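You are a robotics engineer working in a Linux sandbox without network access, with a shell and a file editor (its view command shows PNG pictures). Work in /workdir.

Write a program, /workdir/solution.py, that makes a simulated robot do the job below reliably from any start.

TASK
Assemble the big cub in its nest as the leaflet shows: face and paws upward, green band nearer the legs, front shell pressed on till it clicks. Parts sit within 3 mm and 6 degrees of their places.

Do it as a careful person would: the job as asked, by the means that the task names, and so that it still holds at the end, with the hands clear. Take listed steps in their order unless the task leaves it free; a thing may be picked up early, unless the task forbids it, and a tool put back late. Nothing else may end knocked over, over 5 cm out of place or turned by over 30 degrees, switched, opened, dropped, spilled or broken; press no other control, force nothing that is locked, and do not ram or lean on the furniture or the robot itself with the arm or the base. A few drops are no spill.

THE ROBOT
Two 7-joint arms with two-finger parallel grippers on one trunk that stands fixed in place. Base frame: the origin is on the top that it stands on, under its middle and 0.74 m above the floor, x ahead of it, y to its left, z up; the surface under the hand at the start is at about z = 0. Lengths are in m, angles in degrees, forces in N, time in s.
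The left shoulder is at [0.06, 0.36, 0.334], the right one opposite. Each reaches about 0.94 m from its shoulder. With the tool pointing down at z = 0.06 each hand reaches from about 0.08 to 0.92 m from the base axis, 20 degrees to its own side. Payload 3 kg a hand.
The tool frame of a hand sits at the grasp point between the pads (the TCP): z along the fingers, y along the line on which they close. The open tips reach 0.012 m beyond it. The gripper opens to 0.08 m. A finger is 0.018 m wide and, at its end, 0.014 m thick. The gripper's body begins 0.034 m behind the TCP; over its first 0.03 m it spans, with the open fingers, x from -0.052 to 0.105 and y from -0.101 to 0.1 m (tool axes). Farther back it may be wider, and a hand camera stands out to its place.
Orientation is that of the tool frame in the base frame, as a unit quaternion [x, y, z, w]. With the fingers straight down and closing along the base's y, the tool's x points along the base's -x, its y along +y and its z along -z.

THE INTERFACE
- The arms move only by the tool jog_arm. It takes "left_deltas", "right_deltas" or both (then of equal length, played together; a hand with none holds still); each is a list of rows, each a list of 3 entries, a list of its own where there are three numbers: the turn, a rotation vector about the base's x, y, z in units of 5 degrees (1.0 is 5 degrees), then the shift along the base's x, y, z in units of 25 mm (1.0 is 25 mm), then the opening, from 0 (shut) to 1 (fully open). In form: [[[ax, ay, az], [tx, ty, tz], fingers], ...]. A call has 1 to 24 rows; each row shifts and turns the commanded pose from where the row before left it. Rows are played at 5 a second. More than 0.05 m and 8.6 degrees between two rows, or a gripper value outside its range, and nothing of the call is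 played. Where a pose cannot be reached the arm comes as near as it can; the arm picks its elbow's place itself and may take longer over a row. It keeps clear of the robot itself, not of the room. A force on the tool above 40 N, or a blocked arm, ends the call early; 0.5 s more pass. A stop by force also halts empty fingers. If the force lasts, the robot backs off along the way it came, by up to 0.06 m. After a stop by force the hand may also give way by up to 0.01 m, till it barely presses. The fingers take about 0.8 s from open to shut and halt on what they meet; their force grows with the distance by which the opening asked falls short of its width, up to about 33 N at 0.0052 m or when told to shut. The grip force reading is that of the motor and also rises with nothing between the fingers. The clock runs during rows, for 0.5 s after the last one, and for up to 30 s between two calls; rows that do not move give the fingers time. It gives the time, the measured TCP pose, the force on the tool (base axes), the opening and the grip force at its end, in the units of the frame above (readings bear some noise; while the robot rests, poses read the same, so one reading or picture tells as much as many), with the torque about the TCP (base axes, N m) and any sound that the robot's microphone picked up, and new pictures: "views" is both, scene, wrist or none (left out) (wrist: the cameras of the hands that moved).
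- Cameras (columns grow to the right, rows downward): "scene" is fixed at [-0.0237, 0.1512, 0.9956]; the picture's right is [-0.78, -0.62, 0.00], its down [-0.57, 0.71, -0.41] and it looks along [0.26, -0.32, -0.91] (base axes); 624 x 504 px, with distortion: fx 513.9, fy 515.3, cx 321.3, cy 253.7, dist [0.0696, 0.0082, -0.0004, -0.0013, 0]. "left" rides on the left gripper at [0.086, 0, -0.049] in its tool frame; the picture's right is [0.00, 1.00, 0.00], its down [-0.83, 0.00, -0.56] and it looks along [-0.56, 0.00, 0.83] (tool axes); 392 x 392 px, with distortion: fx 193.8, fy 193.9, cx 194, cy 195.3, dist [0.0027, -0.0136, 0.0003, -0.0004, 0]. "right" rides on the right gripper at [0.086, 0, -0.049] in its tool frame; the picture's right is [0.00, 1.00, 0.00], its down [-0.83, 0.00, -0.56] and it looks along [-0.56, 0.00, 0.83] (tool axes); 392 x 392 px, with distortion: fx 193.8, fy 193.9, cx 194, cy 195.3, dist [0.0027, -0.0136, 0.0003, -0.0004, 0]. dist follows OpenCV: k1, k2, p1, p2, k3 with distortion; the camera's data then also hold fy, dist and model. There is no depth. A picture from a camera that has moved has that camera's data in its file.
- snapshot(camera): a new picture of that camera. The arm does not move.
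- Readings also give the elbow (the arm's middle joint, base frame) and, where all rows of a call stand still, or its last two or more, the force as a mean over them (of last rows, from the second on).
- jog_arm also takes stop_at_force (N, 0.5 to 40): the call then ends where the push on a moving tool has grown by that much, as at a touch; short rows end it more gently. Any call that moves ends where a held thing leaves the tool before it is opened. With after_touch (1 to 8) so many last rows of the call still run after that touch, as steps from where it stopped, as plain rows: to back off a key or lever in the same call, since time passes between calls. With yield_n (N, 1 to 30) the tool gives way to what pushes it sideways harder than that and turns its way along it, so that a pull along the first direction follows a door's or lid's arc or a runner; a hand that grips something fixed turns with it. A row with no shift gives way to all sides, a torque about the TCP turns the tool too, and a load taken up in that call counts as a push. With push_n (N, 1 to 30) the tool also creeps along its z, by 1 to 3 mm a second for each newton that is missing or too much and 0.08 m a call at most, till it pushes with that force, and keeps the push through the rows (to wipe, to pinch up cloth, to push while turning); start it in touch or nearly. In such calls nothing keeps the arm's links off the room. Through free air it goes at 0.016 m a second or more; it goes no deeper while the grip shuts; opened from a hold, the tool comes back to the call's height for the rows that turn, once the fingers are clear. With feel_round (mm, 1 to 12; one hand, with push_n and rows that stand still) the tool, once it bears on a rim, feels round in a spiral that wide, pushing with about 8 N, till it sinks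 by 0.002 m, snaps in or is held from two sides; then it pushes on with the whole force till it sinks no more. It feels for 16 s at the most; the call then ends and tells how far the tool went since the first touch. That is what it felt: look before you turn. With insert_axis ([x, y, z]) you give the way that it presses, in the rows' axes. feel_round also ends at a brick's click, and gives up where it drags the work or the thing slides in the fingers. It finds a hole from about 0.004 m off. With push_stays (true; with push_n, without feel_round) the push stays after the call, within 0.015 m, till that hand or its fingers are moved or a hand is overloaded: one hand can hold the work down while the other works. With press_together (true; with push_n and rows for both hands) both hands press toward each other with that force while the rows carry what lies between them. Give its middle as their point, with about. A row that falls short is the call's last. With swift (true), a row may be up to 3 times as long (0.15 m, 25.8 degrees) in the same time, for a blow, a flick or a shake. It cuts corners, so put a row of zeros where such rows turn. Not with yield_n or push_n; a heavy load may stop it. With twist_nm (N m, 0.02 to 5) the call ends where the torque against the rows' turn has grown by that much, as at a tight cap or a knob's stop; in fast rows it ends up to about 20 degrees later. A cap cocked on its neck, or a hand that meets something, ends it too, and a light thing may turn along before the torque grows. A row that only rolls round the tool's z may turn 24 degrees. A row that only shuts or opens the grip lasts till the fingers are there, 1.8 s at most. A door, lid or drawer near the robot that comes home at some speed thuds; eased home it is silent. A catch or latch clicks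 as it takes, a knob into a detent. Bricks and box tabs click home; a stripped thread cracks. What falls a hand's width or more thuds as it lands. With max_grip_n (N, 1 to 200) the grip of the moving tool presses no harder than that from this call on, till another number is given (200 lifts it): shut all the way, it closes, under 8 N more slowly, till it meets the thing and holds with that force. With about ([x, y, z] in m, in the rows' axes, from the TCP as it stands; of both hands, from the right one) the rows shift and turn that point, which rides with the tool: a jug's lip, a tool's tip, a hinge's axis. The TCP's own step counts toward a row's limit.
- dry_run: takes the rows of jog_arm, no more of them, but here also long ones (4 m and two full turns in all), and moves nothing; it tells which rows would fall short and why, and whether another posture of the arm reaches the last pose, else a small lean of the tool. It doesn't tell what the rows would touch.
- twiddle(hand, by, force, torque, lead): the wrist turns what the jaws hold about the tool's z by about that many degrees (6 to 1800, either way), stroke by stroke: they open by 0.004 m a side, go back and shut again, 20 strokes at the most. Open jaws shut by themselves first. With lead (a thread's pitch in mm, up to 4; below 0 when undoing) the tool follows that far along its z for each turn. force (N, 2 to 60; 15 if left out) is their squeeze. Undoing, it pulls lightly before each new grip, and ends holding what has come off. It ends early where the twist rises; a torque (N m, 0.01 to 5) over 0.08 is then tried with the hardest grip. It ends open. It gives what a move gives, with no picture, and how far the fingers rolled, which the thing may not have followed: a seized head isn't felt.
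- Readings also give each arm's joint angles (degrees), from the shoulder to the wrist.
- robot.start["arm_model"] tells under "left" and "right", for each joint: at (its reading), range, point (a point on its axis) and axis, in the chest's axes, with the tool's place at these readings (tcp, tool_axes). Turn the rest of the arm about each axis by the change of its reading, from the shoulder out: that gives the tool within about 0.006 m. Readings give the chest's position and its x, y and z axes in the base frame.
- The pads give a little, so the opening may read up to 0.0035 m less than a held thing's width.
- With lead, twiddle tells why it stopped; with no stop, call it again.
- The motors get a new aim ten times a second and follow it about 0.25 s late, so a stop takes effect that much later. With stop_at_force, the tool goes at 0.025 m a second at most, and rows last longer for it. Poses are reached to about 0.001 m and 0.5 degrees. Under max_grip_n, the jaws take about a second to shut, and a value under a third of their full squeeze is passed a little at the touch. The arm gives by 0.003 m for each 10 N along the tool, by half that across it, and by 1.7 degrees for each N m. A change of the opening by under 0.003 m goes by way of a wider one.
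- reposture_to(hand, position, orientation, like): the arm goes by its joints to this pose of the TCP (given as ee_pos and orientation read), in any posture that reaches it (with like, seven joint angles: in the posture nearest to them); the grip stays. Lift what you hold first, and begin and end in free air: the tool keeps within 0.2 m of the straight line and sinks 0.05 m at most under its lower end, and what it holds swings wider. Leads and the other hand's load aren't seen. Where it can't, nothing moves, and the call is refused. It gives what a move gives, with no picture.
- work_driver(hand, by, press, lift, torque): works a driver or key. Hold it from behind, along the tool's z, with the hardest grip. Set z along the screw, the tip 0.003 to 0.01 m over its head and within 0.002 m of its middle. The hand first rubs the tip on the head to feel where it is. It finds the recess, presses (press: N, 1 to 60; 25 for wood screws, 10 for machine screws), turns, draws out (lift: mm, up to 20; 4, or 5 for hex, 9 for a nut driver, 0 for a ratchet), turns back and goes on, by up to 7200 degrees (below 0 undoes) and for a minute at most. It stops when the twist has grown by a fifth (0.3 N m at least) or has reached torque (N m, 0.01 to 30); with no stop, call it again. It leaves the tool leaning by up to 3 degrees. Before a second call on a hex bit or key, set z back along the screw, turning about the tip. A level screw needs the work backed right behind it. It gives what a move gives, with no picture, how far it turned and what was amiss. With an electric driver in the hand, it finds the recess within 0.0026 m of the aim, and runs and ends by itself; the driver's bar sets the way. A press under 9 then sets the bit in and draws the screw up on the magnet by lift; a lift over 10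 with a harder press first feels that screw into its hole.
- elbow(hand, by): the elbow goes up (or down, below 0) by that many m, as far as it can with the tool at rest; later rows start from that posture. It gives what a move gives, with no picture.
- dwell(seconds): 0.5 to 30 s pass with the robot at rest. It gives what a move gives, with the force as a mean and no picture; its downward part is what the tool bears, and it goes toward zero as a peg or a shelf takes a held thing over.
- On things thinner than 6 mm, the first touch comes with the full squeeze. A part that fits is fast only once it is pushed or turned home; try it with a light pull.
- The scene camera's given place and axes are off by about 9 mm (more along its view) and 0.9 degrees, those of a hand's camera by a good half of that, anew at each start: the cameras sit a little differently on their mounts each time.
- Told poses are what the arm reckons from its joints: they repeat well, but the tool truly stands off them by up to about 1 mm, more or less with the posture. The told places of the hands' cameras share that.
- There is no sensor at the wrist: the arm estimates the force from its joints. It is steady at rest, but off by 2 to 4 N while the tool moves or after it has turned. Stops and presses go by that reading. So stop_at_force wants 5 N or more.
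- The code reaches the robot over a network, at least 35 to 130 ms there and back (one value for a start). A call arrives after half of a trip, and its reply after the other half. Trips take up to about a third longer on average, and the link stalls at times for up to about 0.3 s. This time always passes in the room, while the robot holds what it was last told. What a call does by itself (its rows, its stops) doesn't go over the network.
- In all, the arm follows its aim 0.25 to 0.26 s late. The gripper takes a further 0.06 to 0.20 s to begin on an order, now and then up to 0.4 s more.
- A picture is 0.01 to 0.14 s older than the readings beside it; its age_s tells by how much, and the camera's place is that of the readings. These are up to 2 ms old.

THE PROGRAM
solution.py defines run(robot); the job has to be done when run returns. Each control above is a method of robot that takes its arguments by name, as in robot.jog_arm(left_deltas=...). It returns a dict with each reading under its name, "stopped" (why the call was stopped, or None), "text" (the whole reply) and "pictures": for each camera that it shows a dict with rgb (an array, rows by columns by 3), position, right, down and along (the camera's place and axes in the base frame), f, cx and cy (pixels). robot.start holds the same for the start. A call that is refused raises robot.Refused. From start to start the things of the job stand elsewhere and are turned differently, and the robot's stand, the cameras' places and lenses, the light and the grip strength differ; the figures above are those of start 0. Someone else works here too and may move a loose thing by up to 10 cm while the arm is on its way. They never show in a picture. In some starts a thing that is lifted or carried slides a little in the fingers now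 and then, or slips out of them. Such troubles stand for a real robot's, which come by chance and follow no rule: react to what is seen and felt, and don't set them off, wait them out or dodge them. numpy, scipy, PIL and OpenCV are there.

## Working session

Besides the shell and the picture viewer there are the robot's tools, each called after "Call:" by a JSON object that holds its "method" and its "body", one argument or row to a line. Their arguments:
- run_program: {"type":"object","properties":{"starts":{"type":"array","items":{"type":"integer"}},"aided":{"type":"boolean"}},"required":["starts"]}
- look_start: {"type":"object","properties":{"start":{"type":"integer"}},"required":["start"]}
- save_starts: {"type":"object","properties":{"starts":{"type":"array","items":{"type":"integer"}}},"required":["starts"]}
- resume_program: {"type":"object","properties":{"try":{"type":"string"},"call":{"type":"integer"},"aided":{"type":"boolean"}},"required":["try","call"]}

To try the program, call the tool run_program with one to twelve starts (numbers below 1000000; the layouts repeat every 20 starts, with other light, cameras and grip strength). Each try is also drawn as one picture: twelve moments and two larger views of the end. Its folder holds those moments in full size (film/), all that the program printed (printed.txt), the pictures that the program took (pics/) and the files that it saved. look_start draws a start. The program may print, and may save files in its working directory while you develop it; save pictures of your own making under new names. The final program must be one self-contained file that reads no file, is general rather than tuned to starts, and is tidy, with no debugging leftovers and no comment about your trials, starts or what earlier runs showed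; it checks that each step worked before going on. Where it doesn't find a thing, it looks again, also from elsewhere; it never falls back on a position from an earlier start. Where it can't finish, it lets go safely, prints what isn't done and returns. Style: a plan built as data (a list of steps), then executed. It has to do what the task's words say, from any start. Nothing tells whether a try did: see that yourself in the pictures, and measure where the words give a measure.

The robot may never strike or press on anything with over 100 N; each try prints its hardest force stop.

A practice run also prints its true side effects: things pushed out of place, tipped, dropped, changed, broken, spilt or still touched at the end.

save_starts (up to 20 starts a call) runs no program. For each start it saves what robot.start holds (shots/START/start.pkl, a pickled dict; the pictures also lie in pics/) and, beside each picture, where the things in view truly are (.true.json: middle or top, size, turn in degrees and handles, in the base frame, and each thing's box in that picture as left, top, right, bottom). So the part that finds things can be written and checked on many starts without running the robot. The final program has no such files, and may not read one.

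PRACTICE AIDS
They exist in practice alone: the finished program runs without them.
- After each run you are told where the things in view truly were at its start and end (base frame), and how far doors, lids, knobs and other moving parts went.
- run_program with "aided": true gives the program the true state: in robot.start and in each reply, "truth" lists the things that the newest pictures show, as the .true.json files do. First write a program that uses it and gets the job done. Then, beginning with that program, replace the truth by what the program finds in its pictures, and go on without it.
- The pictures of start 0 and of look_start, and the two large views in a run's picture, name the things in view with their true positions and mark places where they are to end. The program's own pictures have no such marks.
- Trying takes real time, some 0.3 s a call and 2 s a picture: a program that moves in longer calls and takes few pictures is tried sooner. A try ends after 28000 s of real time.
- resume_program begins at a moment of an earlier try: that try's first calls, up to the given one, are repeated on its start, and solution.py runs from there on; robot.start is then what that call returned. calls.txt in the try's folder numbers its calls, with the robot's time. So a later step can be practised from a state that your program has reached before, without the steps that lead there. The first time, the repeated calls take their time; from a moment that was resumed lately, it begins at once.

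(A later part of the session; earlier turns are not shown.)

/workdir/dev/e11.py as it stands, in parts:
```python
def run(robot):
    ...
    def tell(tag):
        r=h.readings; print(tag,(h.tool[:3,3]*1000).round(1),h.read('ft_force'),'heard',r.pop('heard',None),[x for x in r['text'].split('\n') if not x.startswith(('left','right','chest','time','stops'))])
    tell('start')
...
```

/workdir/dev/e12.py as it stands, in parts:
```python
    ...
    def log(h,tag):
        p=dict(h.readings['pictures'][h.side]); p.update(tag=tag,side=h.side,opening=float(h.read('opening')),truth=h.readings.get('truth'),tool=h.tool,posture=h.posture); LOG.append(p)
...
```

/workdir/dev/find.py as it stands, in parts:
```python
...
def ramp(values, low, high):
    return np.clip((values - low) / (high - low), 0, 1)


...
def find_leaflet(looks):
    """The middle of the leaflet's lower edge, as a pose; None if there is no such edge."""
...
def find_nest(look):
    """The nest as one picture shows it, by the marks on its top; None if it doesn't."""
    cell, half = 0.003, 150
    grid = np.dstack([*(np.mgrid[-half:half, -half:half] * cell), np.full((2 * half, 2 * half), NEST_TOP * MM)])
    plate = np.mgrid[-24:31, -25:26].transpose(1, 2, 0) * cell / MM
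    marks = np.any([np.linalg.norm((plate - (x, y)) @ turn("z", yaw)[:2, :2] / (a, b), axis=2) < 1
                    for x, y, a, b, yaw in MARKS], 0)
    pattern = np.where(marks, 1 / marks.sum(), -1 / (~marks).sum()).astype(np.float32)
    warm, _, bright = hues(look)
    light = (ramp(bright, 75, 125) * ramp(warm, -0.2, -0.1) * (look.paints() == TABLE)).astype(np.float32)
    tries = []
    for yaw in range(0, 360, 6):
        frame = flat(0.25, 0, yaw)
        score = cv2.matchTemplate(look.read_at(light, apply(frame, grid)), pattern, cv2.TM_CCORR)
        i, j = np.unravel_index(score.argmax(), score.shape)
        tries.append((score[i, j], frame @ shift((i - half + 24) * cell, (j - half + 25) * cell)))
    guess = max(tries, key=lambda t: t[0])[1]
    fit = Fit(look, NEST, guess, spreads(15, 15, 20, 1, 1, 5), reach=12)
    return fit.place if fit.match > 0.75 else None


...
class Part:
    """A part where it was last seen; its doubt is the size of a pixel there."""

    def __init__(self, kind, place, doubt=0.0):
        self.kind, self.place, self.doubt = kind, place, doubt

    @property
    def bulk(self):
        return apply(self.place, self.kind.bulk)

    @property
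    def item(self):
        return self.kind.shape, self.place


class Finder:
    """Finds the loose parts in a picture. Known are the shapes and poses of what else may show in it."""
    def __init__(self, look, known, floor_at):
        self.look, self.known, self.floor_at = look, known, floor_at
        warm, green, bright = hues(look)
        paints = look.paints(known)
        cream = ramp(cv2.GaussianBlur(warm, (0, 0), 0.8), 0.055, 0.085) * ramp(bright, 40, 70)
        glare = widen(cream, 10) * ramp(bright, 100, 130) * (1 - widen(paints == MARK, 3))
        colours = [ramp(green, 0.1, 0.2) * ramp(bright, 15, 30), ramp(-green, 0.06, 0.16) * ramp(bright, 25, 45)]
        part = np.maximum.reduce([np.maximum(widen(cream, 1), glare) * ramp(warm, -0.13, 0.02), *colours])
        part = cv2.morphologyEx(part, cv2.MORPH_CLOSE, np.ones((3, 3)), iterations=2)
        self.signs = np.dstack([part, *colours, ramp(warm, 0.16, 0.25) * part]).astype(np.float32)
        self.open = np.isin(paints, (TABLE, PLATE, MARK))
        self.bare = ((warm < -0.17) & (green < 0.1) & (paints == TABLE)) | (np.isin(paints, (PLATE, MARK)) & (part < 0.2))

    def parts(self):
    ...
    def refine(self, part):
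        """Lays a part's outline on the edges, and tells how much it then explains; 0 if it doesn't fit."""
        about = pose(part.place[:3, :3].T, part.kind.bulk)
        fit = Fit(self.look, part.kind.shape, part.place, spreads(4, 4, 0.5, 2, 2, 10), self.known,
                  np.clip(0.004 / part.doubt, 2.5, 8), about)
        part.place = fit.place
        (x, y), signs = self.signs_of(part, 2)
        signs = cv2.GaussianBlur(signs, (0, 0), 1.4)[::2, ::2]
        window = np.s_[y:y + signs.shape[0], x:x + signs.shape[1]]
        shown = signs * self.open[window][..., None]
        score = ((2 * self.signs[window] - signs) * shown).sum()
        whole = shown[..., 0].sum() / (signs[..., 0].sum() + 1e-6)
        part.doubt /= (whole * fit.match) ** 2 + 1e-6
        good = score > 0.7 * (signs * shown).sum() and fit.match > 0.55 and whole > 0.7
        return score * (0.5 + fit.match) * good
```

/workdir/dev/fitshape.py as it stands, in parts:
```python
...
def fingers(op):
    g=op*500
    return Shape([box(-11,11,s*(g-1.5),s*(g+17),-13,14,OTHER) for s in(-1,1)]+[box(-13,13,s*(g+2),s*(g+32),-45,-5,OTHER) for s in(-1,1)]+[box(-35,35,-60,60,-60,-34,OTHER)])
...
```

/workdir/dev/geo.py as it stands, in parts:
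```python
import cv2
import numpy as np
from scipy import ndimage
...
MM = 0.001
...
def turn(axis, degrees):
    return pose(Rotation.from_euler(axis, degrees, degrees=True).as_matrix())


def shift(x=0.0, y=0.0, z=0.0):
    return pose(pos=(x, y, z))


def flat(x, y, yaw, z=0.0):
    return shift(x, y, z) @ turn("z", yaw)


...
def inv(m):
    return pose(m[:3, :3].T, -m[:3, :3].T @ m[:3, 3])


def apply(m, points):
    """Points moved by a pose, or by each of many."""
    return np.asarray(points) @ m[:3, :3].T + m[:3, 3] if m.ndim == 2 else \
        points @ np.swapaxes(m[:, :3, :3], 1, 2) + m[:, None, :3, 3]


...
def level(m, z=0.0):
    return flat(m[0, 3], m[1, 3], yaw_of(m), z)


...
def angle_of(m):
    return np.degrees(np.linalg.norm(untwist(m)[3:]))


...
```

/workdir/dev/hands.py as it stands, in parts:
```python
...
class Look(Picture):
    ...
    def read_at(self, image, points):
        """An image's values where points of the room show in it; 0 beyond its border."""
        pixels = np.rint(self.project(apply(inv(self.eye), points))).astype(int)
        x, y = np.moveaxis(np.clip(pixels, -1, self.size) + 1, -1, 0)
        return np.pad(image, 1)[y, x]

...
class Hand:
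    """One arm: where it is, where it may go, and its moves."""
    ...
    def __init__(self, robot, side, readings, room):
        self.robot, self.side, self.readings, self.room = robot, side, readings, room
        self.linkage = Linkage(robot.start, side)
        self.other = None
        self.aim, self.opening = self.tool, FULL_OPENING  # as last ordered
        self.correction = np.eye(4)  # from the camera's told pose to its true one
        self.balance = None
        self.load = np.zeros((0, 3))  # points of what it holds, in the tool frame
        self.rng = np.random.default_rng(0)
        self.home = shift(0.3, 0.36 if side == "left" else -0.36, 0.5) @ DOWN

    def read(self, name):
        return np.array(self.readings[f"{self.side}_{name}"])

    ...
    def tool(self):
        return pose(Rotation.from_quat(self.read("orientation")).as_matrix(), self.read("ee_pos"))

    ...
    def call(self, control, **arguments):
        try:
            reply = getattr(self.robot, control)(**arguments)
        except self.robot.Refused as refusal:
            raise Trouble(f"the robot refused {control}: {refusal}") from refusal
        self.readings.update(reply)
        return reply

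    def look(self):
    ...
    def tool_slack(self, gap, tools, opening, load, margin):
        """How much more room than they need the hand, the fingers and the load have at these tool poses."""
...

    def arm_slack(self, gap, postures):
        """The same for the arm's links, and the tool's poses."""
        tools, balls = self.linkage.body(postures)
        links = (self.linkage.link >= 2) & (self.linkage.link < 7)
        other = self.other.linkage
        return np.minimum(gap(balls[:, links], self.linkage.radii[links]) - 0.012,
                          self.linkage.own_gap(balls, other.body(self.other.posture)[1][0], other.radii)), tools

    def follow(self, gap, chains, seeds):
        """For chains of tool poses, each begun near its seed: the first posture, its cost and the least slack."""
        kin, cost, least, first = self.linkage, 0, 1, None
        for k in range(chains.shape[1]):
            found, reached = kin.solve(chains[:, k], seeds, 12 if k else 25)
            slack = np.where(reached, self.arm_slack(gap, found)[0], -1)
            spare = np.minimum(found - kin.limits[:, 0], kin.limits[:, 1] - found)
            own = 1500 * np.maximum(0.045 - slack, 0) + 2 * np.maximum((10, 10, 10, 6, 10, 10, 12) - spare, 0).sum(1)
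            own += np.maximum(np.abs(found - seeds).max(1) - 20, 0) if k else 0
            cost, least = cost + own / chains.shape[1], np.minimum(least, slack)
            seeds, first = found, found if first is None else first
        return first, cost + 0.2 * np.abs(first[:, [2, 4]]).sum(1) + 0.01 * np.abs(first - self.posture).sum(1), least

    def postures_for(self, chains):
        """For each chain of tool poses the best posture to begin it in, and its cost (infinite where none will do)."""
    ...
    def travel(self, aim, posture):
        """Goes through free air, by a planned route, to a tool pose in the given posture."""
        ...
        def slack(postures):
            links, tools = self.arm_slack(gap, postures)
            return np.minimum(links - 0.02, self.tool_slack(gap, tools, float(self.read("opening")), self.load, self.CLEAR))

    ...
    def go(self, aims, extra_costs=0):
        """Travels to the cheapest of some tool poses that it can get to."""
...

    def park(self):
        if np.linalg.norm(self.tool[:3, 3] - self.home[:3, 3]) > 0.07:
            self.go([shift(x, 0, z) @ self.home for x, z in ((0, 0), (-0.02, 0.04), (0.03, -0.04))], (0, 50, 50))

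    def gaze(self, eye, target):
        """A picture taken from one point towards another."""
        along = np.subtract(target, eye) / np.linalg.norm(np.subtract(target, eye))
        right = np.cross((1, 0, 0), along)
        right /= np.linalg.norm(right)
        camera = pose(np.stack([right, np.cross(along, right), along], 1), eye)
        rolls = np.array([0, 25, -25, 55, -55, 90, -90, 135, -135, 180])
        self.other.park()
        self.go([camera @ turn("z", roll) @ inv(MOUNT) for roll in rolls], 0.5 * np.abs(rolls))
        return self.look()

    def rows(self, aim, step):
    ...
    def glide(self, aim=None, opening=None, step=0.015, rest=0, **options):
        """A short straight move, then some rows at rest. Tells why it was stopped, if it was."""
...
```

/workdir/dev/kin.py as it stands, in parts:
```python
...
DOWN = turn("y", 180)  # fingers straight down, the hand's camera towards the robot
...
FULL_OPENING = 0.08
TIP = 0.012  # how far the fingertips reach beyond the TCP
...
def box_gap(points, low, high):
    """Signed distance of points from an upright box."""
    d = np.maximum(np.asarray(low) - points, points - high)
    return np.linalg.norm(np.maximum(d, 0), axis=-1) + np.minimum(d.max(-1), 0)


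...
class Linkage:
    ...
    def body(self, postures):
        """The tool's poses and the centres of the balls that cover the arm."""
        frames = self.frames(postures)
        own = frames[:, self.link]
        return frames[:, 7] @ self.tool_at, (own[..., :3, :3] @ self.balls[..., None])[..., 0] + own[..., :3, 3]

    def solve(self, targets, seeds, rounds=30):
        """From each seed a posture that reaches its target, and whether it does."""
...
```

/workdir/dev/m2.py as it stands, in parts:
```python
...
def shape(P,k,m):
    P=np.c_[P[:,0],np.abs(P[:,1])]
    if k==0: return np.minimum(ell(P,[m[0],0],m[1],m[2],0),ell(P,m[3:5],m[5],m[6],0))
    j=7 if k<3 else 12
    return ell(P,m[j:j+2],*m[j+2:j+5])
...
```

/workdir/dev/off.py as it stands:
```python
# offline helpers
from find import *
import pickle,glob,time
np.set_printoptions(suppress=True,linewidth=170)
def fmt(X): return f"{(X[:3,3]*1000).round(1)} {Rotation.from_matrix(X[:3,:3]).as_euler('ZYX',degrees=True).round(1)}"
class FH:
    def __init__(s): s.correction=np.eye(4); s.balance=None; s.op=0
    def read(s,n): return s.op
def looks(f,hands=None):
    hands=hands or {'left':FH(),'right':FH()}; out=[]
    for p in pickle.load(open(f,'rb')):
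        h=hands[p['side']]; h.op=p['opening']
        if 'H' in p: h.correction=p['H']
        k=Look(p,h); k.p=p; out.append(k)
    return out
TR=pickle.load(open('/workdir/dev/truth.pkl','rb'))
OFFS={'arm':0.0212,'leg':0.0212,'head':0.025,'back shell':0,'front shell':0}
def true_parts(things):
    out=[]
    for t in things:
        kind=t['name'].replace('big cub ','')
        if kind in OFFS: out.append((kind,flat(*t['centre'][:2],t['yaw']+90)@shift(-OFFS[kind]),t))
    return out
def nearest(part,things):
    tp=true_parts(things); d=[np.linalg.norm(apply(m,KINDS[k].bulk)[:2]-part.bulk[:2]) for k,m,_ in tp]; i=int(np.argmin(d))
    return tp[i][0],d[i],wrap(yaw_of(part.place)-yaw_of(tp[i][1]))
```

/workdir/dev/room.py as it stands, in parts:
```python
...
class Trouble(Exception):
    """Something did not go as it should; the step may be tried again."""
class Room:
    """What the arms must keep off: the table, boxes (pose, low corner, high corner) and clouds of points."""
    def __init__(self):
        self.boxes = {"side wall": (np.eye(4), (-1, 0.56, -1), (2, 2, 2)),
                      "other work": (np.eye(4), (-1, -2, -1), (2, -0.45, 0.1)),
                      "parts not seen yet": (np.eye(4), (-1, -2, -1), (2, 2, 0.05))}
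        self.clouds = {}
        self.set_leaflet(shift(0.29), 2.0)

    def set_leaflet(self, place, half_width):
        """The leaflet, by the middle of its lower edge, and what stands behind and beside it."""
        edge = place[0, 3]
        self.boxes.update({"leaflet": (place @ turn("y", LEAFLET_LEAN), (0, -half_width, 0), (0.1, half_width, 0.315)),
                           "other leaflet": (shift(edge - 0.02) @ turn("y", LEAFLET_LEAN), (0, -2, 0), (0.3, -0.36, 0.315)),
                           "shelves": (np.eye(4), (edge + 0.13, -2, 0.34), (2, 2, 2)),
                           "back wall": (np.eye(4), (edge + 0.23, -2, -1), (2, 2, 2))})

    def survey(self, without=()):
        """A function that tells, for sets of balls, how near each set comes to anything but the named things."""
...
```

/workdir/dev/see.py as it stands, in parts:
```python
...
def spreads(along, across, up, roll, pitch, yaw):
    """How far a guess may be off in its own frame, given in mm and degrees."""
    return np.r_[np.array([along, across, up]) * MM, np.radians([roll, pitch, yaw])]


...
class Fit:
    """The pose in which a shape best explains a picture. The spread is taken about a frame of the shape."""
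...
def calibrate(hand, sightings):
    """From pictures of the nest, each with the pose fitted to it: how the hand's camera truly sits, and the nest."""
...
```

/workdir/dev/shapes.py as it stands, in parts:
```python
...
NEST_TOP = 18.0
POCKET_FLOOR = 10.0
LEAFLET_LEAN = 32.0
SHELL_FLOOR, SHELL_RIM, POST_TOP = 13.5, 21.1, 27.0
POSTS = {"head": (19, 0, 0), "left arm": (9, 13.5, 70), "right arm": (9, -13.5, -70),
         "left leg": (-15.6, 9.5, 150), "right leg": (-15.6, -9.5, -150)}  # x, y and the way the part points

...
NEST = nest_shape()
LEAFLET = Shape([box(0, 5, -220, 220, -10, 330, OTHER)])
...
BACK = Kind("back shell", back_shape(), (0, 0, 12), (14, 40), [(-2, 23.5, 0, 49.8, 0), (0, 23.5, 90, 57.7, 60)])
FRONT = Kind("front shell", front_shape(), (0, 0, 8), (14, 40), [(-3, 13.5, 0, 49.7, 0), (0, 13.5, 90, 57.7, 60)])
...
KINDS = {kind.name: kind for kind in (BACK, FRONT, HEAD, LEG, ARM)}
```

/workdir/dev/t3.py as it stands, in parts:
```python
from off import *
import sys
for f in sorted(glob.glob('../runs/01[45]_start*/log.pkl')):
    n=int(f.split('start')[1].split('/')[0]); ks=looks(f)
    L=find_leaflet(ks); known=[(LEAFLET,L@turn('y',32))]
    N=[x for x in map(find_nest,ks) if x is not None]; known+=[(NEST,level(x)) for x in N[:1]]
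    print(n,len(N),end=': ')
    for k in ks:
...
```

```bash
cd /workdir/dev && cat > t4.py <<'EOF'
from off import *
import find
ks=looks('../runs/015_start15/log.pkl'); k=ks[0]
F0=find.Fit
class F(F0):
    def __init__(s,look,shape,guess,*a,**kw):
        super().__init__(look,shape,guess,*a,**kw); print([n for n,x in KINDS.items() if x.shape is shape],fmt(guess),'->',fmt(s.place),round(s.match,2),s.seen)
find.Fit=F
find_nest(k)
L=find_leaflet(ks); known=[(LEAFLET,L@turn('y',32))]
Fi=Finder(k,known,lambda p:0); Fi.parts()
cv2.imwrite('../v.png',cv2.resize(np.hstack([np.clip(k.rgb,0,255)[...,::-1],Fi.signs[...,[0,1,3]]*255])[:250].astype(np.uint8),None,fx=2,fy=2))
EOF
python3 t4.py
```

```text
[] [169.3 136.3   0. ] [-174.    0.    0.] -> [169.  134.1   1.6] [-176.7   -0.3    0.1] 0.27 275.0
['back shell'] [109.4 129.3   0. ] [-135.    0.    0.] -> [110.1 129.5   0.1] [-134.6   -0.1    0.2] 0.61 94.9
['back shell'] [107.6 131.1   0. ] [45.  0.  0.] -> [108.9 130.2   0.1] [41.3 -0.2  0. ] 0.36 94.6
['back shell'] [  9.1 123.7   0. ] [15.  0.  0.] -> [ 10.3 123.7  -0.1] [19.2  0.1  0.5] 0.36 115.30000000000001
['back shell'] [  7.6 123.7   0. ] [-165.    0.    0.] -> [  7.3 123.4  -0. ] [-165.5   -0.3   -0.8] 0.35 117.70000000000002
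['head'] [-22.8 115.1   0. ] [15.  0.  0.] -> [-24.6 113.9   1.3] [16.6  1.8  0.6] 0.72 173.0
['back shell'] [211.4 147.6   0. ] [-105.    0.    0.] -> [212.  146.7   0.1] [-107.3    0.4    0.2] 0.81 82.6
['back shell'] [211.4 147.6   0. ] [75.  0.  0.] -> [212.  146.7   0.1] [72.1 -0.7 -0.1] 0.77 81.3
['front shell'] [213.4 147.6   0. ] [75.  0.  0.] -> [213.2 147.7   0.1] [69.7 -0.9 -0.2] 0.82 122.0
['leg'] [  95.3 -160.5    0. ] [-75.   0.   0.] -> [  96.6 -159.4    0.1] [-78.3   0.1   0.7] 0.69 85.0
['arm'] [  97.3 -161.8   -0. ] [-75.   0.   0.] -> [  96.9 -159.7    0. ] [-75.4   0.1   0. ] 0.42 79.0
['leg'] [  -9.7 -222.9    0. ] [90.  0.  0.] -> [  -9.4 -221.7   -0. ] [91.6 -0.   0.4] 0.38 72.0
['arm'] [  -3.4 -224.    -0. ] [105.   0.   0.] -> [  -6.3 -222.8    0. ] [97.6  0.1 -0.6] 0.52 61.0
['leg'] [ 202.8 -197.8    0. ] [-105.    0.    0.] -> [ 203.  -195.2    0. ] [-104.     0.2    0.3] 0.27 79.0
['arm'] [ 200.6 -204.3   -0. ] [-105.    0.    0.] -> [ 198.8 -204.2    0. ] [-99.1   0.1   0. ] 0.74 68.0
['arm'] [ 249.  -315.1   -0. ] [90.  0.  0.] -> [ 249.1 -318.5   -0. ] [89.5 -0.1 -0. ] 0.5 10.0
['leg'] [ -11.3 -181.2    0. ] [-90.   0.   0.] -> [ -10.9 -179.8    0.1] [-90.6   0.2   0.1] 0.39 60.0
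['arm'] [ -11.3 -180.4   -0. ] [-90.   0.   0.] -> [ -10.8 -179.6    0.1] [-92.4   0.2   0.1] 0.39 59.0
```

View /workdir/v.png

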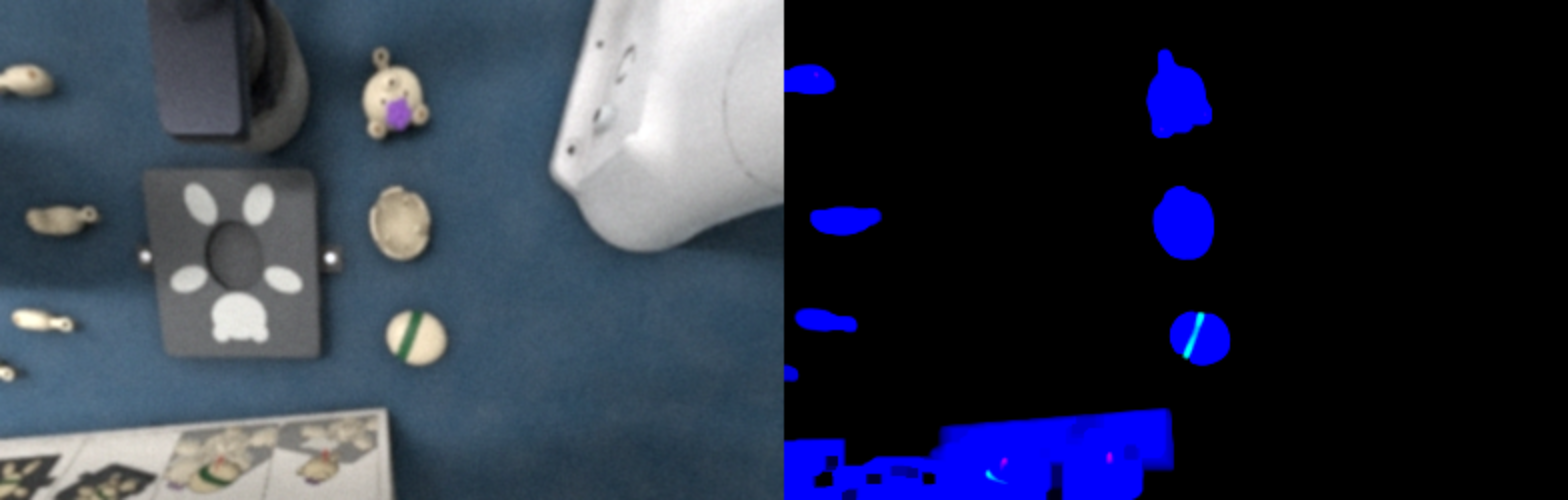

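```bash
cd /workdir/dev && python3 - <<'EOF'
s=open('find.py').read()
s=s.replace("light = (ramp(bright, 75, 125) * ramp(warm, -0.2, -0.1)","light = ((2 * ramp(bright, 90, 150) - 1) * ramp(warm, -0.2, -0.1)")
s=s.replace("ramp(green, 0.1, 0.2) * ramp(bright, 15, 30), ramp(-green, 0.06, 0.16)","ramp(green, 0.07, 0.13) * ramp(bright, 20, 35), ramp(-green, 0.05, 0.13)")
s=s.replace("score = ((2 * self.signs[window] - signs) * shown).sum()","score = ((2 * self.signs[window] - signs) * shown).sum((0, 1)) @ (1, 2, 2, 1)")
open('find.py','w').write(s)
EOF
python3 t3.py | grep -E '!!|^15'
cat > job.py <<'EOF'
from find import *


# ---------------------------------------------------------------- the job

SEATS = {"back shell": (BACK, np.eye(4)), "front shell": (FRONT, shift(z=SHELL_RIM * MM))}  # in the back shell's frame
SEATS.update({name: (KINDS[name.split()[-1]], flat(x * MM, y * MM, yaw, 0.008)) for name, (x, y, yaw) in POSTS.items()})
IN_POCKET = shift(z=POCKET_FLOOR * MM)

# Where a camera goes to look the table over: the hand, its eye and the point on the table that it looks at.
OUTLOOKS = [("left", (0.17, 0.12, 0.4), (0.31, 0.12)), ("right", (0.17, -0.1, 0.4), (0.31, -0.1)),
            ("right", (0.2, 0.16, 0.27), (0.1, 0.18)), ("left", (0.2, -0.14, 0.27), (0.1, -0.17)),
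            ("right", (0.24, -0.17, 0.27), (0.35, -0.17)), ("left", (0.27, 0.27, 0.27), (0.35, 0.28)),
            ("right", (0.22, 0.02, 0.25), (0.3, 0.02)), ("left", (0.3, 0.36, 0.33), (0.35, 0.42)),
            ("right", (0.28, -0.33, 0.33), (0.3, -0.36)), ("right", (0.1, 0.14, 0.36), (-0.04, 0.14)),
            ("left", (0.1, -0.14, 0.36), (-0.04, -0.14))]
NEST_VIEWS = [(-0.08, 0.02, 0.17), (0.0, 0.1, 0.17), (0.02, -0.1, 0.17), (0.05, 0.0, 0.18), (-0.03, 0.0, 0.22),
              (-0.06, -0.09, 0.2), (-0.06, 0.09, 0.2)]  # eyes, from the nest's middle

GRIP_FORCE = 20  # N
HOVER = 0.035  # how far over a part the hand stops to look
CARRY = 0.026  # how far over its seat a part is brought


class Grasp:
    """A way to hold a part: the tool's pose in the part's frame."""

    def __init__(self, hand, frame, width, cost, key=None):
        self.hand, self.frame, self.width, self.cost, self.key = hand, frame, width, cost, key
        self.opening = self.posture = None


def grasps_of(kind, hand):
    for number, (hold, width, cost) in enumerate(kind.holds):
        for about, lean in itertools.product((0, 180), (0, -12, 12, -25, 25, -40, 40)):
            a = np.radians(lean)
            frame = hold @ shift(z=TIP * (np.cos(a) - 1) + 0.009 * abs(np.sin(a))) @ turn("z", about) @ turn("y", lean)
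            blind = 0 if kind in (BACK, FRONT) else about / 3
            yield Grasp(hand, frame @ DOWN, width, cost + blind + abs(lean), (hand.side, kind.name, number, about, lean))


class Job:
    def __init__(self, robot):
        self.room, readings = Room(), dict(robot.start)
        self.hands = {side: Hand(robot, side, readings, self.room) for side in ("left", "right")}
        self.hands["left"].other, self.hands["right"].other = self.hands["right"], self.hands["left"]
        self.nest = self.leaflet = None
        self.outlooks = []  # the first pictures of the table
        self.loose, self.fitted = [], {}  # the parts on the table, and those on their seats
        self.held = self.grasp = None
        self.last_seen = []  # where parts went missing
        self.failures = collections.Counter()  # of grasps
        self.clicked = False

    # -- what is where

    def fixtures(self, without=None):
        return [(NEST, self.nest), (LEAFLET, self.leaflet @ turn("y", LEAFLET_LEAN)),
                *(part.item for part in self.fitted.values() if part is not without)]

    def floor_at(self, point):
        return NEST_TOP * MM * (box_gap(apply(inv(self.nest), point * (1, 1, 0)), *NEST_BOX) < 0)

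    def update_room(self):
        self.room.clouds = {part: apply(part.place, part.kind.shape.cloud) for part in [*self.loose, *self.fitted.values()]}

    def seat(self, name, nest=None):
        nest = self.nest if nest is None else nest
        shell = nest @ IN_POCKET if name == "back shell" else nest @ inv(self.nest) @ self.fitted["back shell"].place
        return shell @ SEATS[name][1]

    def notice(self, look):
        """Brings the list of loose parts up to date with a picture, and gives those that it shows."""
        finder = Finder(look, self.fixtures(), self.floor_at)
        seen = finder.parts()
        for old in list(self.loose):
            same = [part for part in seen if np.linalg.norm(part.bulk - old.bulk) < 0.02]
            if same and old.doubt < 0.8 * same[0].doubt and np.linalg.norm(same[0].bulk - old.bulk) < 0.004:
                seen.remove(same[0])
            elif same or look.read_at(cv2.erode(finder.bare.astype(np.uint8), np.ones((5, 5))), old.bulk):
                self.loose.remove(old)
                self.last_seen += [] if same else [old.bulk]
        self.loose += seen
        self.update_room()
        return seen

    def missing(self):
        wanted = collections.Counter(kind for name, (kind, _) in SEATS.items() if name not in self.fitted)
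        return wanted - collections.Counter(part.kind for part in self.loose)

    def search(self):
        """Looks from ever more places till every part is accounted for."""
        near = [(side, (x + dx, y, 0.24), (x, y)) for x, y, _ in self.last_seen[-1:] for dx in (-0.04, 0.06)
                for side in sorted(self.hands, key=lambda s: self.hands[s].parked)]
        for side, eye, target in near + OUTLOOKS:
            if not self.missing():
                break
            with contextlib.suppress(Trouble):
                self.notice(self.hands[side].gaze(eye, (*target, 0)))
        self.last_seen = []

    # -- the first steps

    def draw_back(self):
        for hand in self.hands.values():
            if hand.tool[0, 3] > 0.32:
                hand.glide(shift(-0.02, 0, 0.03) @ hand.aim)
                hand.glide(shift(0.3, hand.aim[1, 3], 0.42) @ DOWN, step=0.025)
        if any(hand.tool[0, 3] > 0.32 for hand in self.hands.values()):
            raise Trouble("the hands did not come back from the leaflet")

    def find_fixtures(self):
        self.outlooks = []
        for side, eye, target in OUTLOOKS:
            with contextlib.suppress(Trouble):
                self.outlooks.append(self.hands[side].gaze(eye, (*target, 0), opening=0))
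                nest = find_nest(self.outlooks[-1])
                self.nest = self.nest if nest is None else level(nest)
            if len(self.outlooks) > 1 and self.nest is not None and self.set_fixtures():
                return
        raise Trouble("found no nest or no leaflet")

    def set_fixtures(self):
        self.leaflet = find_leaflet(self.outlooks)
        if self.leaflet is not None:
            self.room.set_leaflet(self.leaflet @ shift(-0.003), 0.215)
            self.room.boxes["nest"] = (self.nest, *NEST_BOX)
            self.room.boxes["nest's lugs"] = (self.nest, (-0.013, -0.098, -1), (0.013, 0.098, 0.007))
        return self.leaflet is not None

    def calibrate_camera(self, side):
        hand, sightings, middle = self.hands[side], [], self.nest[:3, 3]
        for offset in NEST_VIEWS:
            with contextlib.suppress(Trouble):
                look = hand.gaze(middle + offset, middle + (0.03, 0, 0), opening=FULL_OPENING)
                place = find_nest(look)
                sightings += [] if place is None else [(look, place)]
            if len(sightings) == 4:
                self.nest = calibrate(hand, sightings)
                return
        raise Trouble(f"the {side} camera did not see the nest from enough sides")

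    def find_parts(self):
        if not self.set_fixtures():
            raise Trouble("found no leaflet")
        for look in self.outlooks:
            self.notice(look)
        self.search()
        if self.missing():
            print("not found yet:", ", ".join(kind.name for kind in self.missing()))
        self.room.boxes.pop("parts not seen yet", None)

    # -- choosing grasps

    def usable(self, grasps, place, heights, without, spare=0.0):
        """Copies of those grasps that can reach a part at this place, with opening, posture and cost."""
        gap, no_load, found = self.room.survey(without), np.zeros((0, 3)), []
        for hand in self.hands.values():
            chains, copies = [], []
            for grasp in (g for g in grasps if g.hand is hand):
                chain = np.array([shift(z=h) @ place @ grasp.frame for h in heights])
                for play, cost in ((0.014, 0), (0.009, 15), (0.005, 40)):
                    slack = hand.tool_slack(gap, chain, grasp.width + play, no_load, spare).min()
                    if slack > 0:
                        copies.append(copy.copy(grasp))
                        copies[-1].opening, copies[-1].cost = grasp.width + play, grasp.cost + cost
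                        chains.append(chain)
                        break
            for grasp, posture, cost in zip(copies, *hand.postures_for(chains) if chains else ((), ())):
                grasp.posture, grasp.cost = posture, grasp.cost + cost
                found += [grasp] if np.isfinite(cost) else []
        return sorted(found, key=lambda g: g.cost)

    def choose(self, name):
        """The loose part for a seat and the grasp to take it by."""
        kind = SEATS[name][0]
        grasps = [grasp for hand in self.hands.values() for grasp in grasps_of(kind, hand)]
        for grasp in grasps:
            grasp.cost += 70 * self.failures[grasp.key]
        seated = {g.key: g for g in self.usable(grasps, self.seat(name), (CARRY, 0), ())}
        options = []
        for part in (p for p in self.loose if p.kind is kind):
            for grasp in self.usable(grasps, part.place, (HOVER, 0), [part]):
                options.append((grasp.cost + (seated[grasp.key].cost if grasp.key in seated else 600), part, grasp))
        if not options:
            raise Trouble(f"found no {kind.name} that a hand can take")
        return min(options, key=lambda option: option[0])[1:]

    # -- taking a part

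    def fetch(self, name):
        self.search()
        part, grasp = self.choose(name)
        hand, kind = grasp.hand, part.kind
        self.failures[grasp.key] += 1
        hand.other.park()
        hand.glide(opening=grasp.opening)
        hand.travel(shift(z=HOVER) @ part.place @ grasp.frame, grasp.posture)
        hand.glide(opening=grasp.width + 0.03, rest=1)
        before = part
        self.notice(hand.look())
        part = min(self.loose, key=lambda p: np.linalg.norm(p.bulk - before.bulk), default=None)
        if part is None or part.kind is not kind or not alike(part, before.place, 0.012, 15):
            self.failures[grasp.key] -= 1
            raise Trouble(f"the {kind.name} is not as it was last seen")
        aim = part.place @ grasp.frame
        if hand.glide(shift(z=0.02) @ aim, opening=grasp.opening) or hand.glide(aim, step=0.004, stop_at_force=8):
            raise Trouble(f"the fingers met something on their way to the {kind.name}")
        look = hand.look()
        fit = Fit(look, kind.shape, part.place, spreads(2, 2, 0.5, 2, 2, 3), self.fixtures(), 5, shift(*kind.bulk))
        if fit.match < 0.45 or not alike(part, fit.place, 0.004, 8):
            raise Trouble(f"the {kind.name} is not between the fingers")
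        hand.glide(opening=0, max_grip_n=GRIP_FORCE, rest=2)
        self.loose.remove(part)
        self.update_room()
        grasp.frame = inv(fit.place) @ look.tool
        self.held, self.grasp = part, grasp
        self.check_grip()
        hand.glide(shift(z=HOVER) @ hand.aim, step=0.008, rest=1)
        self.gauge(hand.look(), settling=True)
        self.failures[grasp.key] -= 1

    def check_grip(self):
        if abs(self.grasp.hand.read("opening") - self.grasp.width + 0.001) > 0.004:
            raise Trouble(f"the {self.held.kind.name} is not in the fingers")

    def gauge(self, look, settling=False):
        """Measures how the held part sits in the fingers."""
        self.check_grip()
        part, grasp = self.held, self.grasp
        guess = look.tool @ inv(grasp.frame)
        spread = spreads(1, 1, 1, 2, 2, 2) if settling else spreads(0.4, 0.2, 0.4, 0.3, 1, 0.3)
        fit = Fit(look, part.kind.shape, guess, spread, self.fixtures(), 4 if settling else 2.5, grasp.frame)
        if fit.match < 0.35:
            raise Trouble(f"cannot see how the {part.kind.name} sits in the fingers")
        part.place, grasp.frame = fit.place, inv(fit.place) @ look.tool
        grasp.hand.load = apply(inv(grasp.frame), part.kind.shape.sketch)

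    # -- putting it in

    def locate_seat(self, name, look):
        """Where a seat is in this picture."""
        others = [self.held.item] if self.held else []
        nest = Fit(look, NEST, self.nest, spreads(1, 1, 1, 0.2, 0.2, 0.5), self.fixtures()[1:] + others, 4).place
        if name == "back shell":
            return self.seat(name, nest)
        shell = self.fitted["back shell"]
        fit = Fit(look, BACK.shape, self.seat(name, nest) @ inv(SEATS[name][1]), spreads(0.4, 0.4, 0.1, 0.1, 0.1, 0.5),
                  self.fixtures(shell) + others, 2.5)
        return fit.place @ SEATS[name][1]

    def deliver(self, name):
        part, grasp, hand = self.held, self.grasp, self.grasp.hand
        reach = self.usable([grasp], self.seat(name), (CARRY, 0), (), -0.0015) if part.kind is SEATS[name][0] else []
        if not reach:
            return self.set_aside(name)
        self.failures[grasp.key] += 1
        hand.travel(shift(z=CARRY) @ self.seat(name) @ grasp.frame, reach[0].posture)
        hand.glide(rest=1)
        for height in (0.016, 0.009, None):
            look = hand.look()
            self.gauge(look)
            seat = self.locate_seat(name, look)
            if height is not None:
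                hand.glide(seat @ shift(z=height) @ inv(part.place) @ hand.aim, step=0.004, rest=2, stop_at_force=10)
        self.lower(seat @ shift(z=0.009) @ inv(part.place) @ hand.aim, 0.009, name == "front shell")
        look = hand.look()
        self.gauge(look, settling=True)
        if not alike(part, seat, 0.0035, 7):
            raise Trouble(f"the {part.kind.name} does not go down onto its seat")
        self.release(reach[0].opening)
        self.fitted[name] = part
        part.place = self.seat(name)
        hand.glide(shift(z=HOVER) @ hand.aim, step=0.008, rest=1)
        self.inspect(hand.look())
        self.failures[grasp.key] -= name in self.fitted

    def lower(self, top, depth, press):
        """Lowers the held part till it bears, or presses it home."""
        hand = self.grasp.hand
        hand.glide(top, rest=2)
        idle = hand.read("ft_force")[2]
        for down in np.r_[depth - 0.006, depth - 0.003, depth + np.arange(-1, 12 if press else 2) * MM]:
            hand.glide(shift(z=-down) @ top, step=0.004, rest=2)
            self.check_grip()
            self.clicked |= press and "snap" in hand.heard
            if hand.read("ft_force")[2] - idle > (4 if not press else 8 if self.clicked else 25):
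                break

    def release(self, opening):
        hand = self.grasp.hand
        hand.glide(opening=opening, rest=2)
        hand.load, self.held, self.grasp = hand.load[:0], None, None

    def inspect(self, look):
        """Checks in a picture that the parts put in so far are on their seats."""
        nest = Fit(look, NEST, self.nest, spreads(1, 1, 1, 0.2, 0.2, 0.5), self.fixtures()[1:], 4).place
        onto = nest @ inv(self.nest)
        for name, part in list(self.fitted.items()):
            spread = spreads(0.7, 0.7, 0.3, 0.5, 0.5, 2) if part.kind is BACK else spreads(0.7, 0.7, 1, 2, 2, 3)
            fit = Fit(look, part.kind.shape, onto @ part.place, spread, self.fixtures(part), 5)
            if fit.seen < 60:
                continue
            part.place = inv(onto) @ fit.place
            if part.kind is BACK and fit.match > 0.4:
                part.place = level(part.place, POCKET_FLOOR * MM)
            if fit.match < 0.4 or not alike(part, self.seat(name), 0.0025, 5):
                print(f"the {name} is off its seat")
                del self.fitted[name]
                self.last_seen.append(part.bulk)
                break
        self.update_room()

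    def set_aside(self, name):
        raise Trouble("cannot set aside")

    def fit(self, name):
        """Puts a part on its seat, after any earlier one that has come off again."""
        order = [step[1] for step in PLAN if step[0] is Job.fit]
        while True:
            empty = [seat for seat in order[:order.index(name) + 1] if seat not in self.fitted]
            if not empty:
                return
            if self.held is None:
                self.fetch(empty[0])
            self.deliver(empty[0])
            if empty[0] not in self.fitted:
                raise Trouble(f"the {empty[0]} did not stay on its seat")

    def press_home(self):
        if not self.clicked:
            raise Trouble("no click")

    def stand_clear(self):
        for hand in self.hands.values():
            hand.park()

    def recover(self):
        """After trouble: lets go of nothing but air, and brings the hands up."""
        if self.held is not None and self.grasp.hand.read("opening") < 0.004:
            self.last_seen.append(self.grasp.hand.tool[:3, 3])
            self.release(0.03)
        for hand in self.hands.values():
            hand.aim = hand.tool
            if hand.aim[2, 3] < 0.075:
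                hand.glide(shift(z=HOVER) @ hand.aim, step=0.008)


def alike(part, place, distance, degrees):
    return (np.linalg.norm(part.bulk - apply(place, part.kind.bulk)) < distance
            and angle_of(inv(place) @ part.place) < degrees)


PLAN = [(Job.draw_back,), (Job.find_fixtures,), (Job.calibrate_camera, "right"), (Job.calibrate_camera, "left"),
        (Job.find_parts,), (Job.fit, "back shell"), (Job.fit, "left leg"), (Job.fit, "right leg"),
        (Job.fit, "left arm"), (Job.fit, "right arm"), (Job.fit, "head"), (Job.fit, "front shell"),
        (Job.press_home,), (Job.stand_clear,)]
TRIES = 6


def run(robot):
    job = Job(robot)
    for number, (action, *arguments) in enumerate(PLAN):
        for _ in range(TRIES):
            try:
                action(job, *arguments)
                break
            except Trouble as trouble:
                print(trouble)
                with contextlib.suppress(Trouble):
                    job.recover()
        else:
            print("not done:", ", ".join(" ".join([a.__name__.replace("_", " "), *rest]) for a, *rest in PLAN[number:]))
            return
    print("the cub is assembled")
EOF
python3 - <<'EOF'
s=open('geo.py').read()
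s=s.replace('import cv2\n','import collections\nimport contextlib\nimport copy\nimport itertools\n\nimport cv2\n',1)
open('geo.py','w').write(s)
s=open('shapes.py').read()
s=s.replace('POCKET_FLOOR = 10.0\n','POCKET_FLOOR = 10.0\nNEST_BOX = (-0.072, -0.075, -1), (0.092, 0.075, NEST_TOP * MM)\n')
open('shapes.py','w').write(s)
s=open('hands.py').read()
s=s.replace('''    def park(self):
        if np.linalg.norm(self.tool[:3, 3] - self.home[:3, 3]) > 0.07:
''','''    @property
    def parked(self):
        return np.linalg.norm(self.tool[:3, 3] - self.home[:3, 3]) < 0.07

    def park(self):
        if not self.parked:
''')
s=s.replace('def gaze(self, eye, target):','def gaze(self, eye, target, opening=0.0):')
s=s.replace('''        self.other.park()
        self.go([camera''','''        self.other.park()
        if opening != self.opening:
            self.glide(opening=opening)
        self.go([camera''')
s=s.replace('''0.5 * np.abs(rolls))
''','''0.5 * np.abs(rolls))
        self.glide()
''')
s=s.replace('''        self.readings.update(reply)
''','''        self.readings.update(reply)
        self.heard = str(reply.get("heard", ""))
''')
s=s.replace('''        self.balance = None
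''','''        self.balance = None
        self.heard = ""  # in the last call
''')
# the other arm will be parked
s=s.replace('''    def arm_slack(self, gap, postures):
        """The same for the arm's links, and the tool's poses."""''','''    def arm_slack(self, gap, postures, other_posture):
        """The same for the arm's links, and the tool's poses."""''')
s=s.replace("other.body(self.other.posture)","other.body(other_posture)")
s=s.replace("self.arm_slack(gap, found)[0]","self.arm_slack(gap, found, self.other.home_posture)[0]")
s=s.replace("self.arm_slack(gap, postures)\n","self.arm_slack(gap, postures, self.other.posture)\n")
s=s.replace('''-0.36, 0.5) @ DOWN
''','''-0.36, 0.5) @ DOWN
        self.home_posture = self.linkage.solve(self.home, [0, -55, 0, 140, 0, 95, 0])[0][0]
''')
open('hands.py','w').write(s)
EOF
cat > dbg.py <<'EOF'
import pickle,builtins,time,traceback,sys
np.set_printoptions(suppress=True,linewidth=170)
def fmt(X): return f"{(X[:3,3]*1000).round(1)} {Rotation.from_matrix(X[:3,:3]).as_euler('ZYX',degrees=True).round(1)}"
OUT=None; LOG=[]; CUR={}; SUMMARY=[]
def dbg(*a):
    builtins.print(f"{CUR['job'].hands['left'].readings['time']:6.1f} c{CUR.get('n',0)}",*a,file=OUT,flush=True)
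def print(*a,**k):
    dbg('##',*a); SUMMARY.append(' '.join(map(str,a))[:110])
def _wrap(cls,name,before=None,after=None):
    f=getattr(cls,name)
    def g(self,*a,**k):
        if before: before(self,*a,**k)
        r=f(self,*a,**k)
        if after: after(self,r,*a,**k)
        return r
    g.__name__=f.__name__; setattr(cls,name,g)
def _caller(): 
    return [f.name for f in traceback.extract_stack() if f.name not in('g','_caller','<lambda>','_fit','_look','_call')]
def _look(h,k):
    j=CUR['job']; p=dict(h.readings['pictures'][h.side])
    p.update(tag='/'.join(_caller()[-2:]),side=h.side,opening=float(h.read('opening')),H=h.correction.copy(),truth=h.readings.get('truth'),nest=j.nest,leaflet=j.leaflet,
      fitted={n:x.place for n,x in j.fitted.items()},held=(j.held.kind.name,j.grasp.frame) if j.held else None,loose=[(x.kind.name,x.place) for x in j.loose],call=CUR.get('n',0))
    LOG.append(p); k.number=len(LOG)-1; dbg('look',len(LOG)-1,p['tag'],h.side)
    if p['truth'] and j.held:
        dbg('   truth',[(t['centre'],t['yaw'],t['tilt']) for t in p['truth'] if j.held.kind.name in t['name'] and np.linalg.norm(np.array(t['centre'])-h.tool[:3,3])<0.06])
def _fit(f,r,look,shape,guess,*a,**k):
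    who=_caller()[-1]
    if who!='refine': dbg('   fit',who,([n for n,x in KINDS.items() if x.shape is shape]+['nest'])[0],fmt(f.place),'moved',fmt(inv(guess)@f.place),f'm {f.match:.2f} seen {f.seen:.0f}')
def _call(h,r,control,**k):
    CUR['n']=CUR.get('n',0)+1
    if control!='snapshot': dbg('      ',control[:3],h.side[0],_caller()[-2],fmt(h.tool@DOWN),'F',h.read('ft_force'),'op',h.read('opening'),h.posture.round().astype(int) if control[0]=='r' else '',r.get('stopped') or '',r.get('heard') or '')
    if r.get('heard') and r['heard']!='snap': SUMMARY.append('heard '+str(r['heard']))
_wrap(Hand,'look',after=_look); _wrap(Fit,'__init__',after=_fit); _wrap(Hand,'call',after=_call)
_wrap(Job,'__init__',after=lambda j,r,robot:CUR.update(job=j))
_wrap(Job,'notice',after=lambda j,r,look:dbg('   notice',getattr(look,'number',0),[(p.kind.name,fmt(p.place),round(p.doubt*1000,1)) for p in r],'missing',[k.name for k in j.missing()]))
_wrap(Job,'choose',after=lambda j,r,name:dbg('=== choose',name,fmt(r[0].place),r[1].key,round(r[1].cost),r[1].opening))
_wrap(Job,'gauge',after=lambda j,r,*a,**k:dbg('   grasp',fmt(j.grasp.frame@DOWN)))
_wrap(Job,'calibrate_camera',after=lambda j,r,side:dbg('=== cal',side,fmt(j.hands[side].correction),'nest',fmt(j.nest)))
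_run=run
def run(robot):
    global OUT
    OUT=open('out.txt','w'); t=time.process_time()
    try: _run(robot)
    except Exception: builtins.print(traceback.format_exc()[-900:])
    finally: pickle.dump(LOG,open('log.pkl','wb'))
    j=CUR['job']
    for n,p in j.fitted.items(): dbg('final',n,fmt(inv(j.nest@IN_POCKET@SEATS[n][1])@p.place))
    builtins.print(' | '.join(SUMMARY)[-900:],f'cpu {time.process_time()-t:.0f}')
EOF
sed -i 's/order = \[step\[1\] for step in PLAN if step\[0\] is Job.fit\]/order = [step[1] for step in PLAN if step[-1] in SEATS]/' job.py
cat > mkd.sh <<'EOF'
#!/bin/bash
/workdir/dev/mk.sh geo.py kin.py shapes.py room.py hands.py see.py find.py job.py "$@"; cd /workdir; python3 -c "import solution"
EOF
chmod +x mkd.sh; ./mkd.sh dbg.py
```

```text
7 1: back fron head 1.3 | leg leg !!leg[arm 4 -0 3.2] 1.5 | 
10 2: !!back[back 4 153 5.7] head leg arm leg arm 2.2 | back fron head leg arm arm leg 2.4 | 
15 2: !!back[back 2 -153 5.0] head fron leg arm 2.2 | back head fron arm leg leg arm 3.4 | 
```

Call:
{"method": "run_program", "body": {
  "starts": [10],
  "aided": true
}}

```text
start 10: the program ran to its end; ended at 467 s after 313 calls; force stops 0; side effects: none; picture: runs/016_start10/film.png
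truly, at the start (base frame, m): back shell middle [0.281, 0.166, 0.014], turned -88.0 degrees; big cub arm middle [0.243, -0.173, 0.009], turned 98.0 degrees; big cub arm middle [0.113, -0.06, 0.009], turned 5.0 degrees; big cub leg middle [0.414, -0.191, 0.014], turned 11.0 degrees; big cub leg middle [0.354, -0.252, 0.014], turned 110.0 degrees; big cub head middle [0.364, 0.2, 0.018], turned 83.0 degrees; front shell middle [0.403, 0.113, 0.009], turned 102.0 degrees; big cub leaflet middle [0.575, 0.022, 0.133], turned -84.0 degrees; top plate middle [0.345, -0.495, 0.007], turned -87.0 degrees
truly, at the end (base frame, m): back shell middle [0.291, -0.02, 0.024], turned -89.0 degrees; big cub arm middle [0.307, 0.014, 0.027], turned -19.0 degrees; big cub arm middle [0.307, -0.053, 0.027], turned -159.0 degrees; big cub leg middle [0.257, -0.042, 0.032], turned 124.0 degrees; big cub leg middle [0.255, -0.001, 0.032], turned 63.0 degrees; big cub head middle [0.336, -0.019, 0.036], turned -88.0 degrees; front shell middle [0.291, -0.02, 0.039], turned -88.0 degrees
the leg is not as it was last seen | the robot refused reposture_to: it found no way there; nothing moved | the left arm is off its seat | the cub is assembled cpu 109
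```

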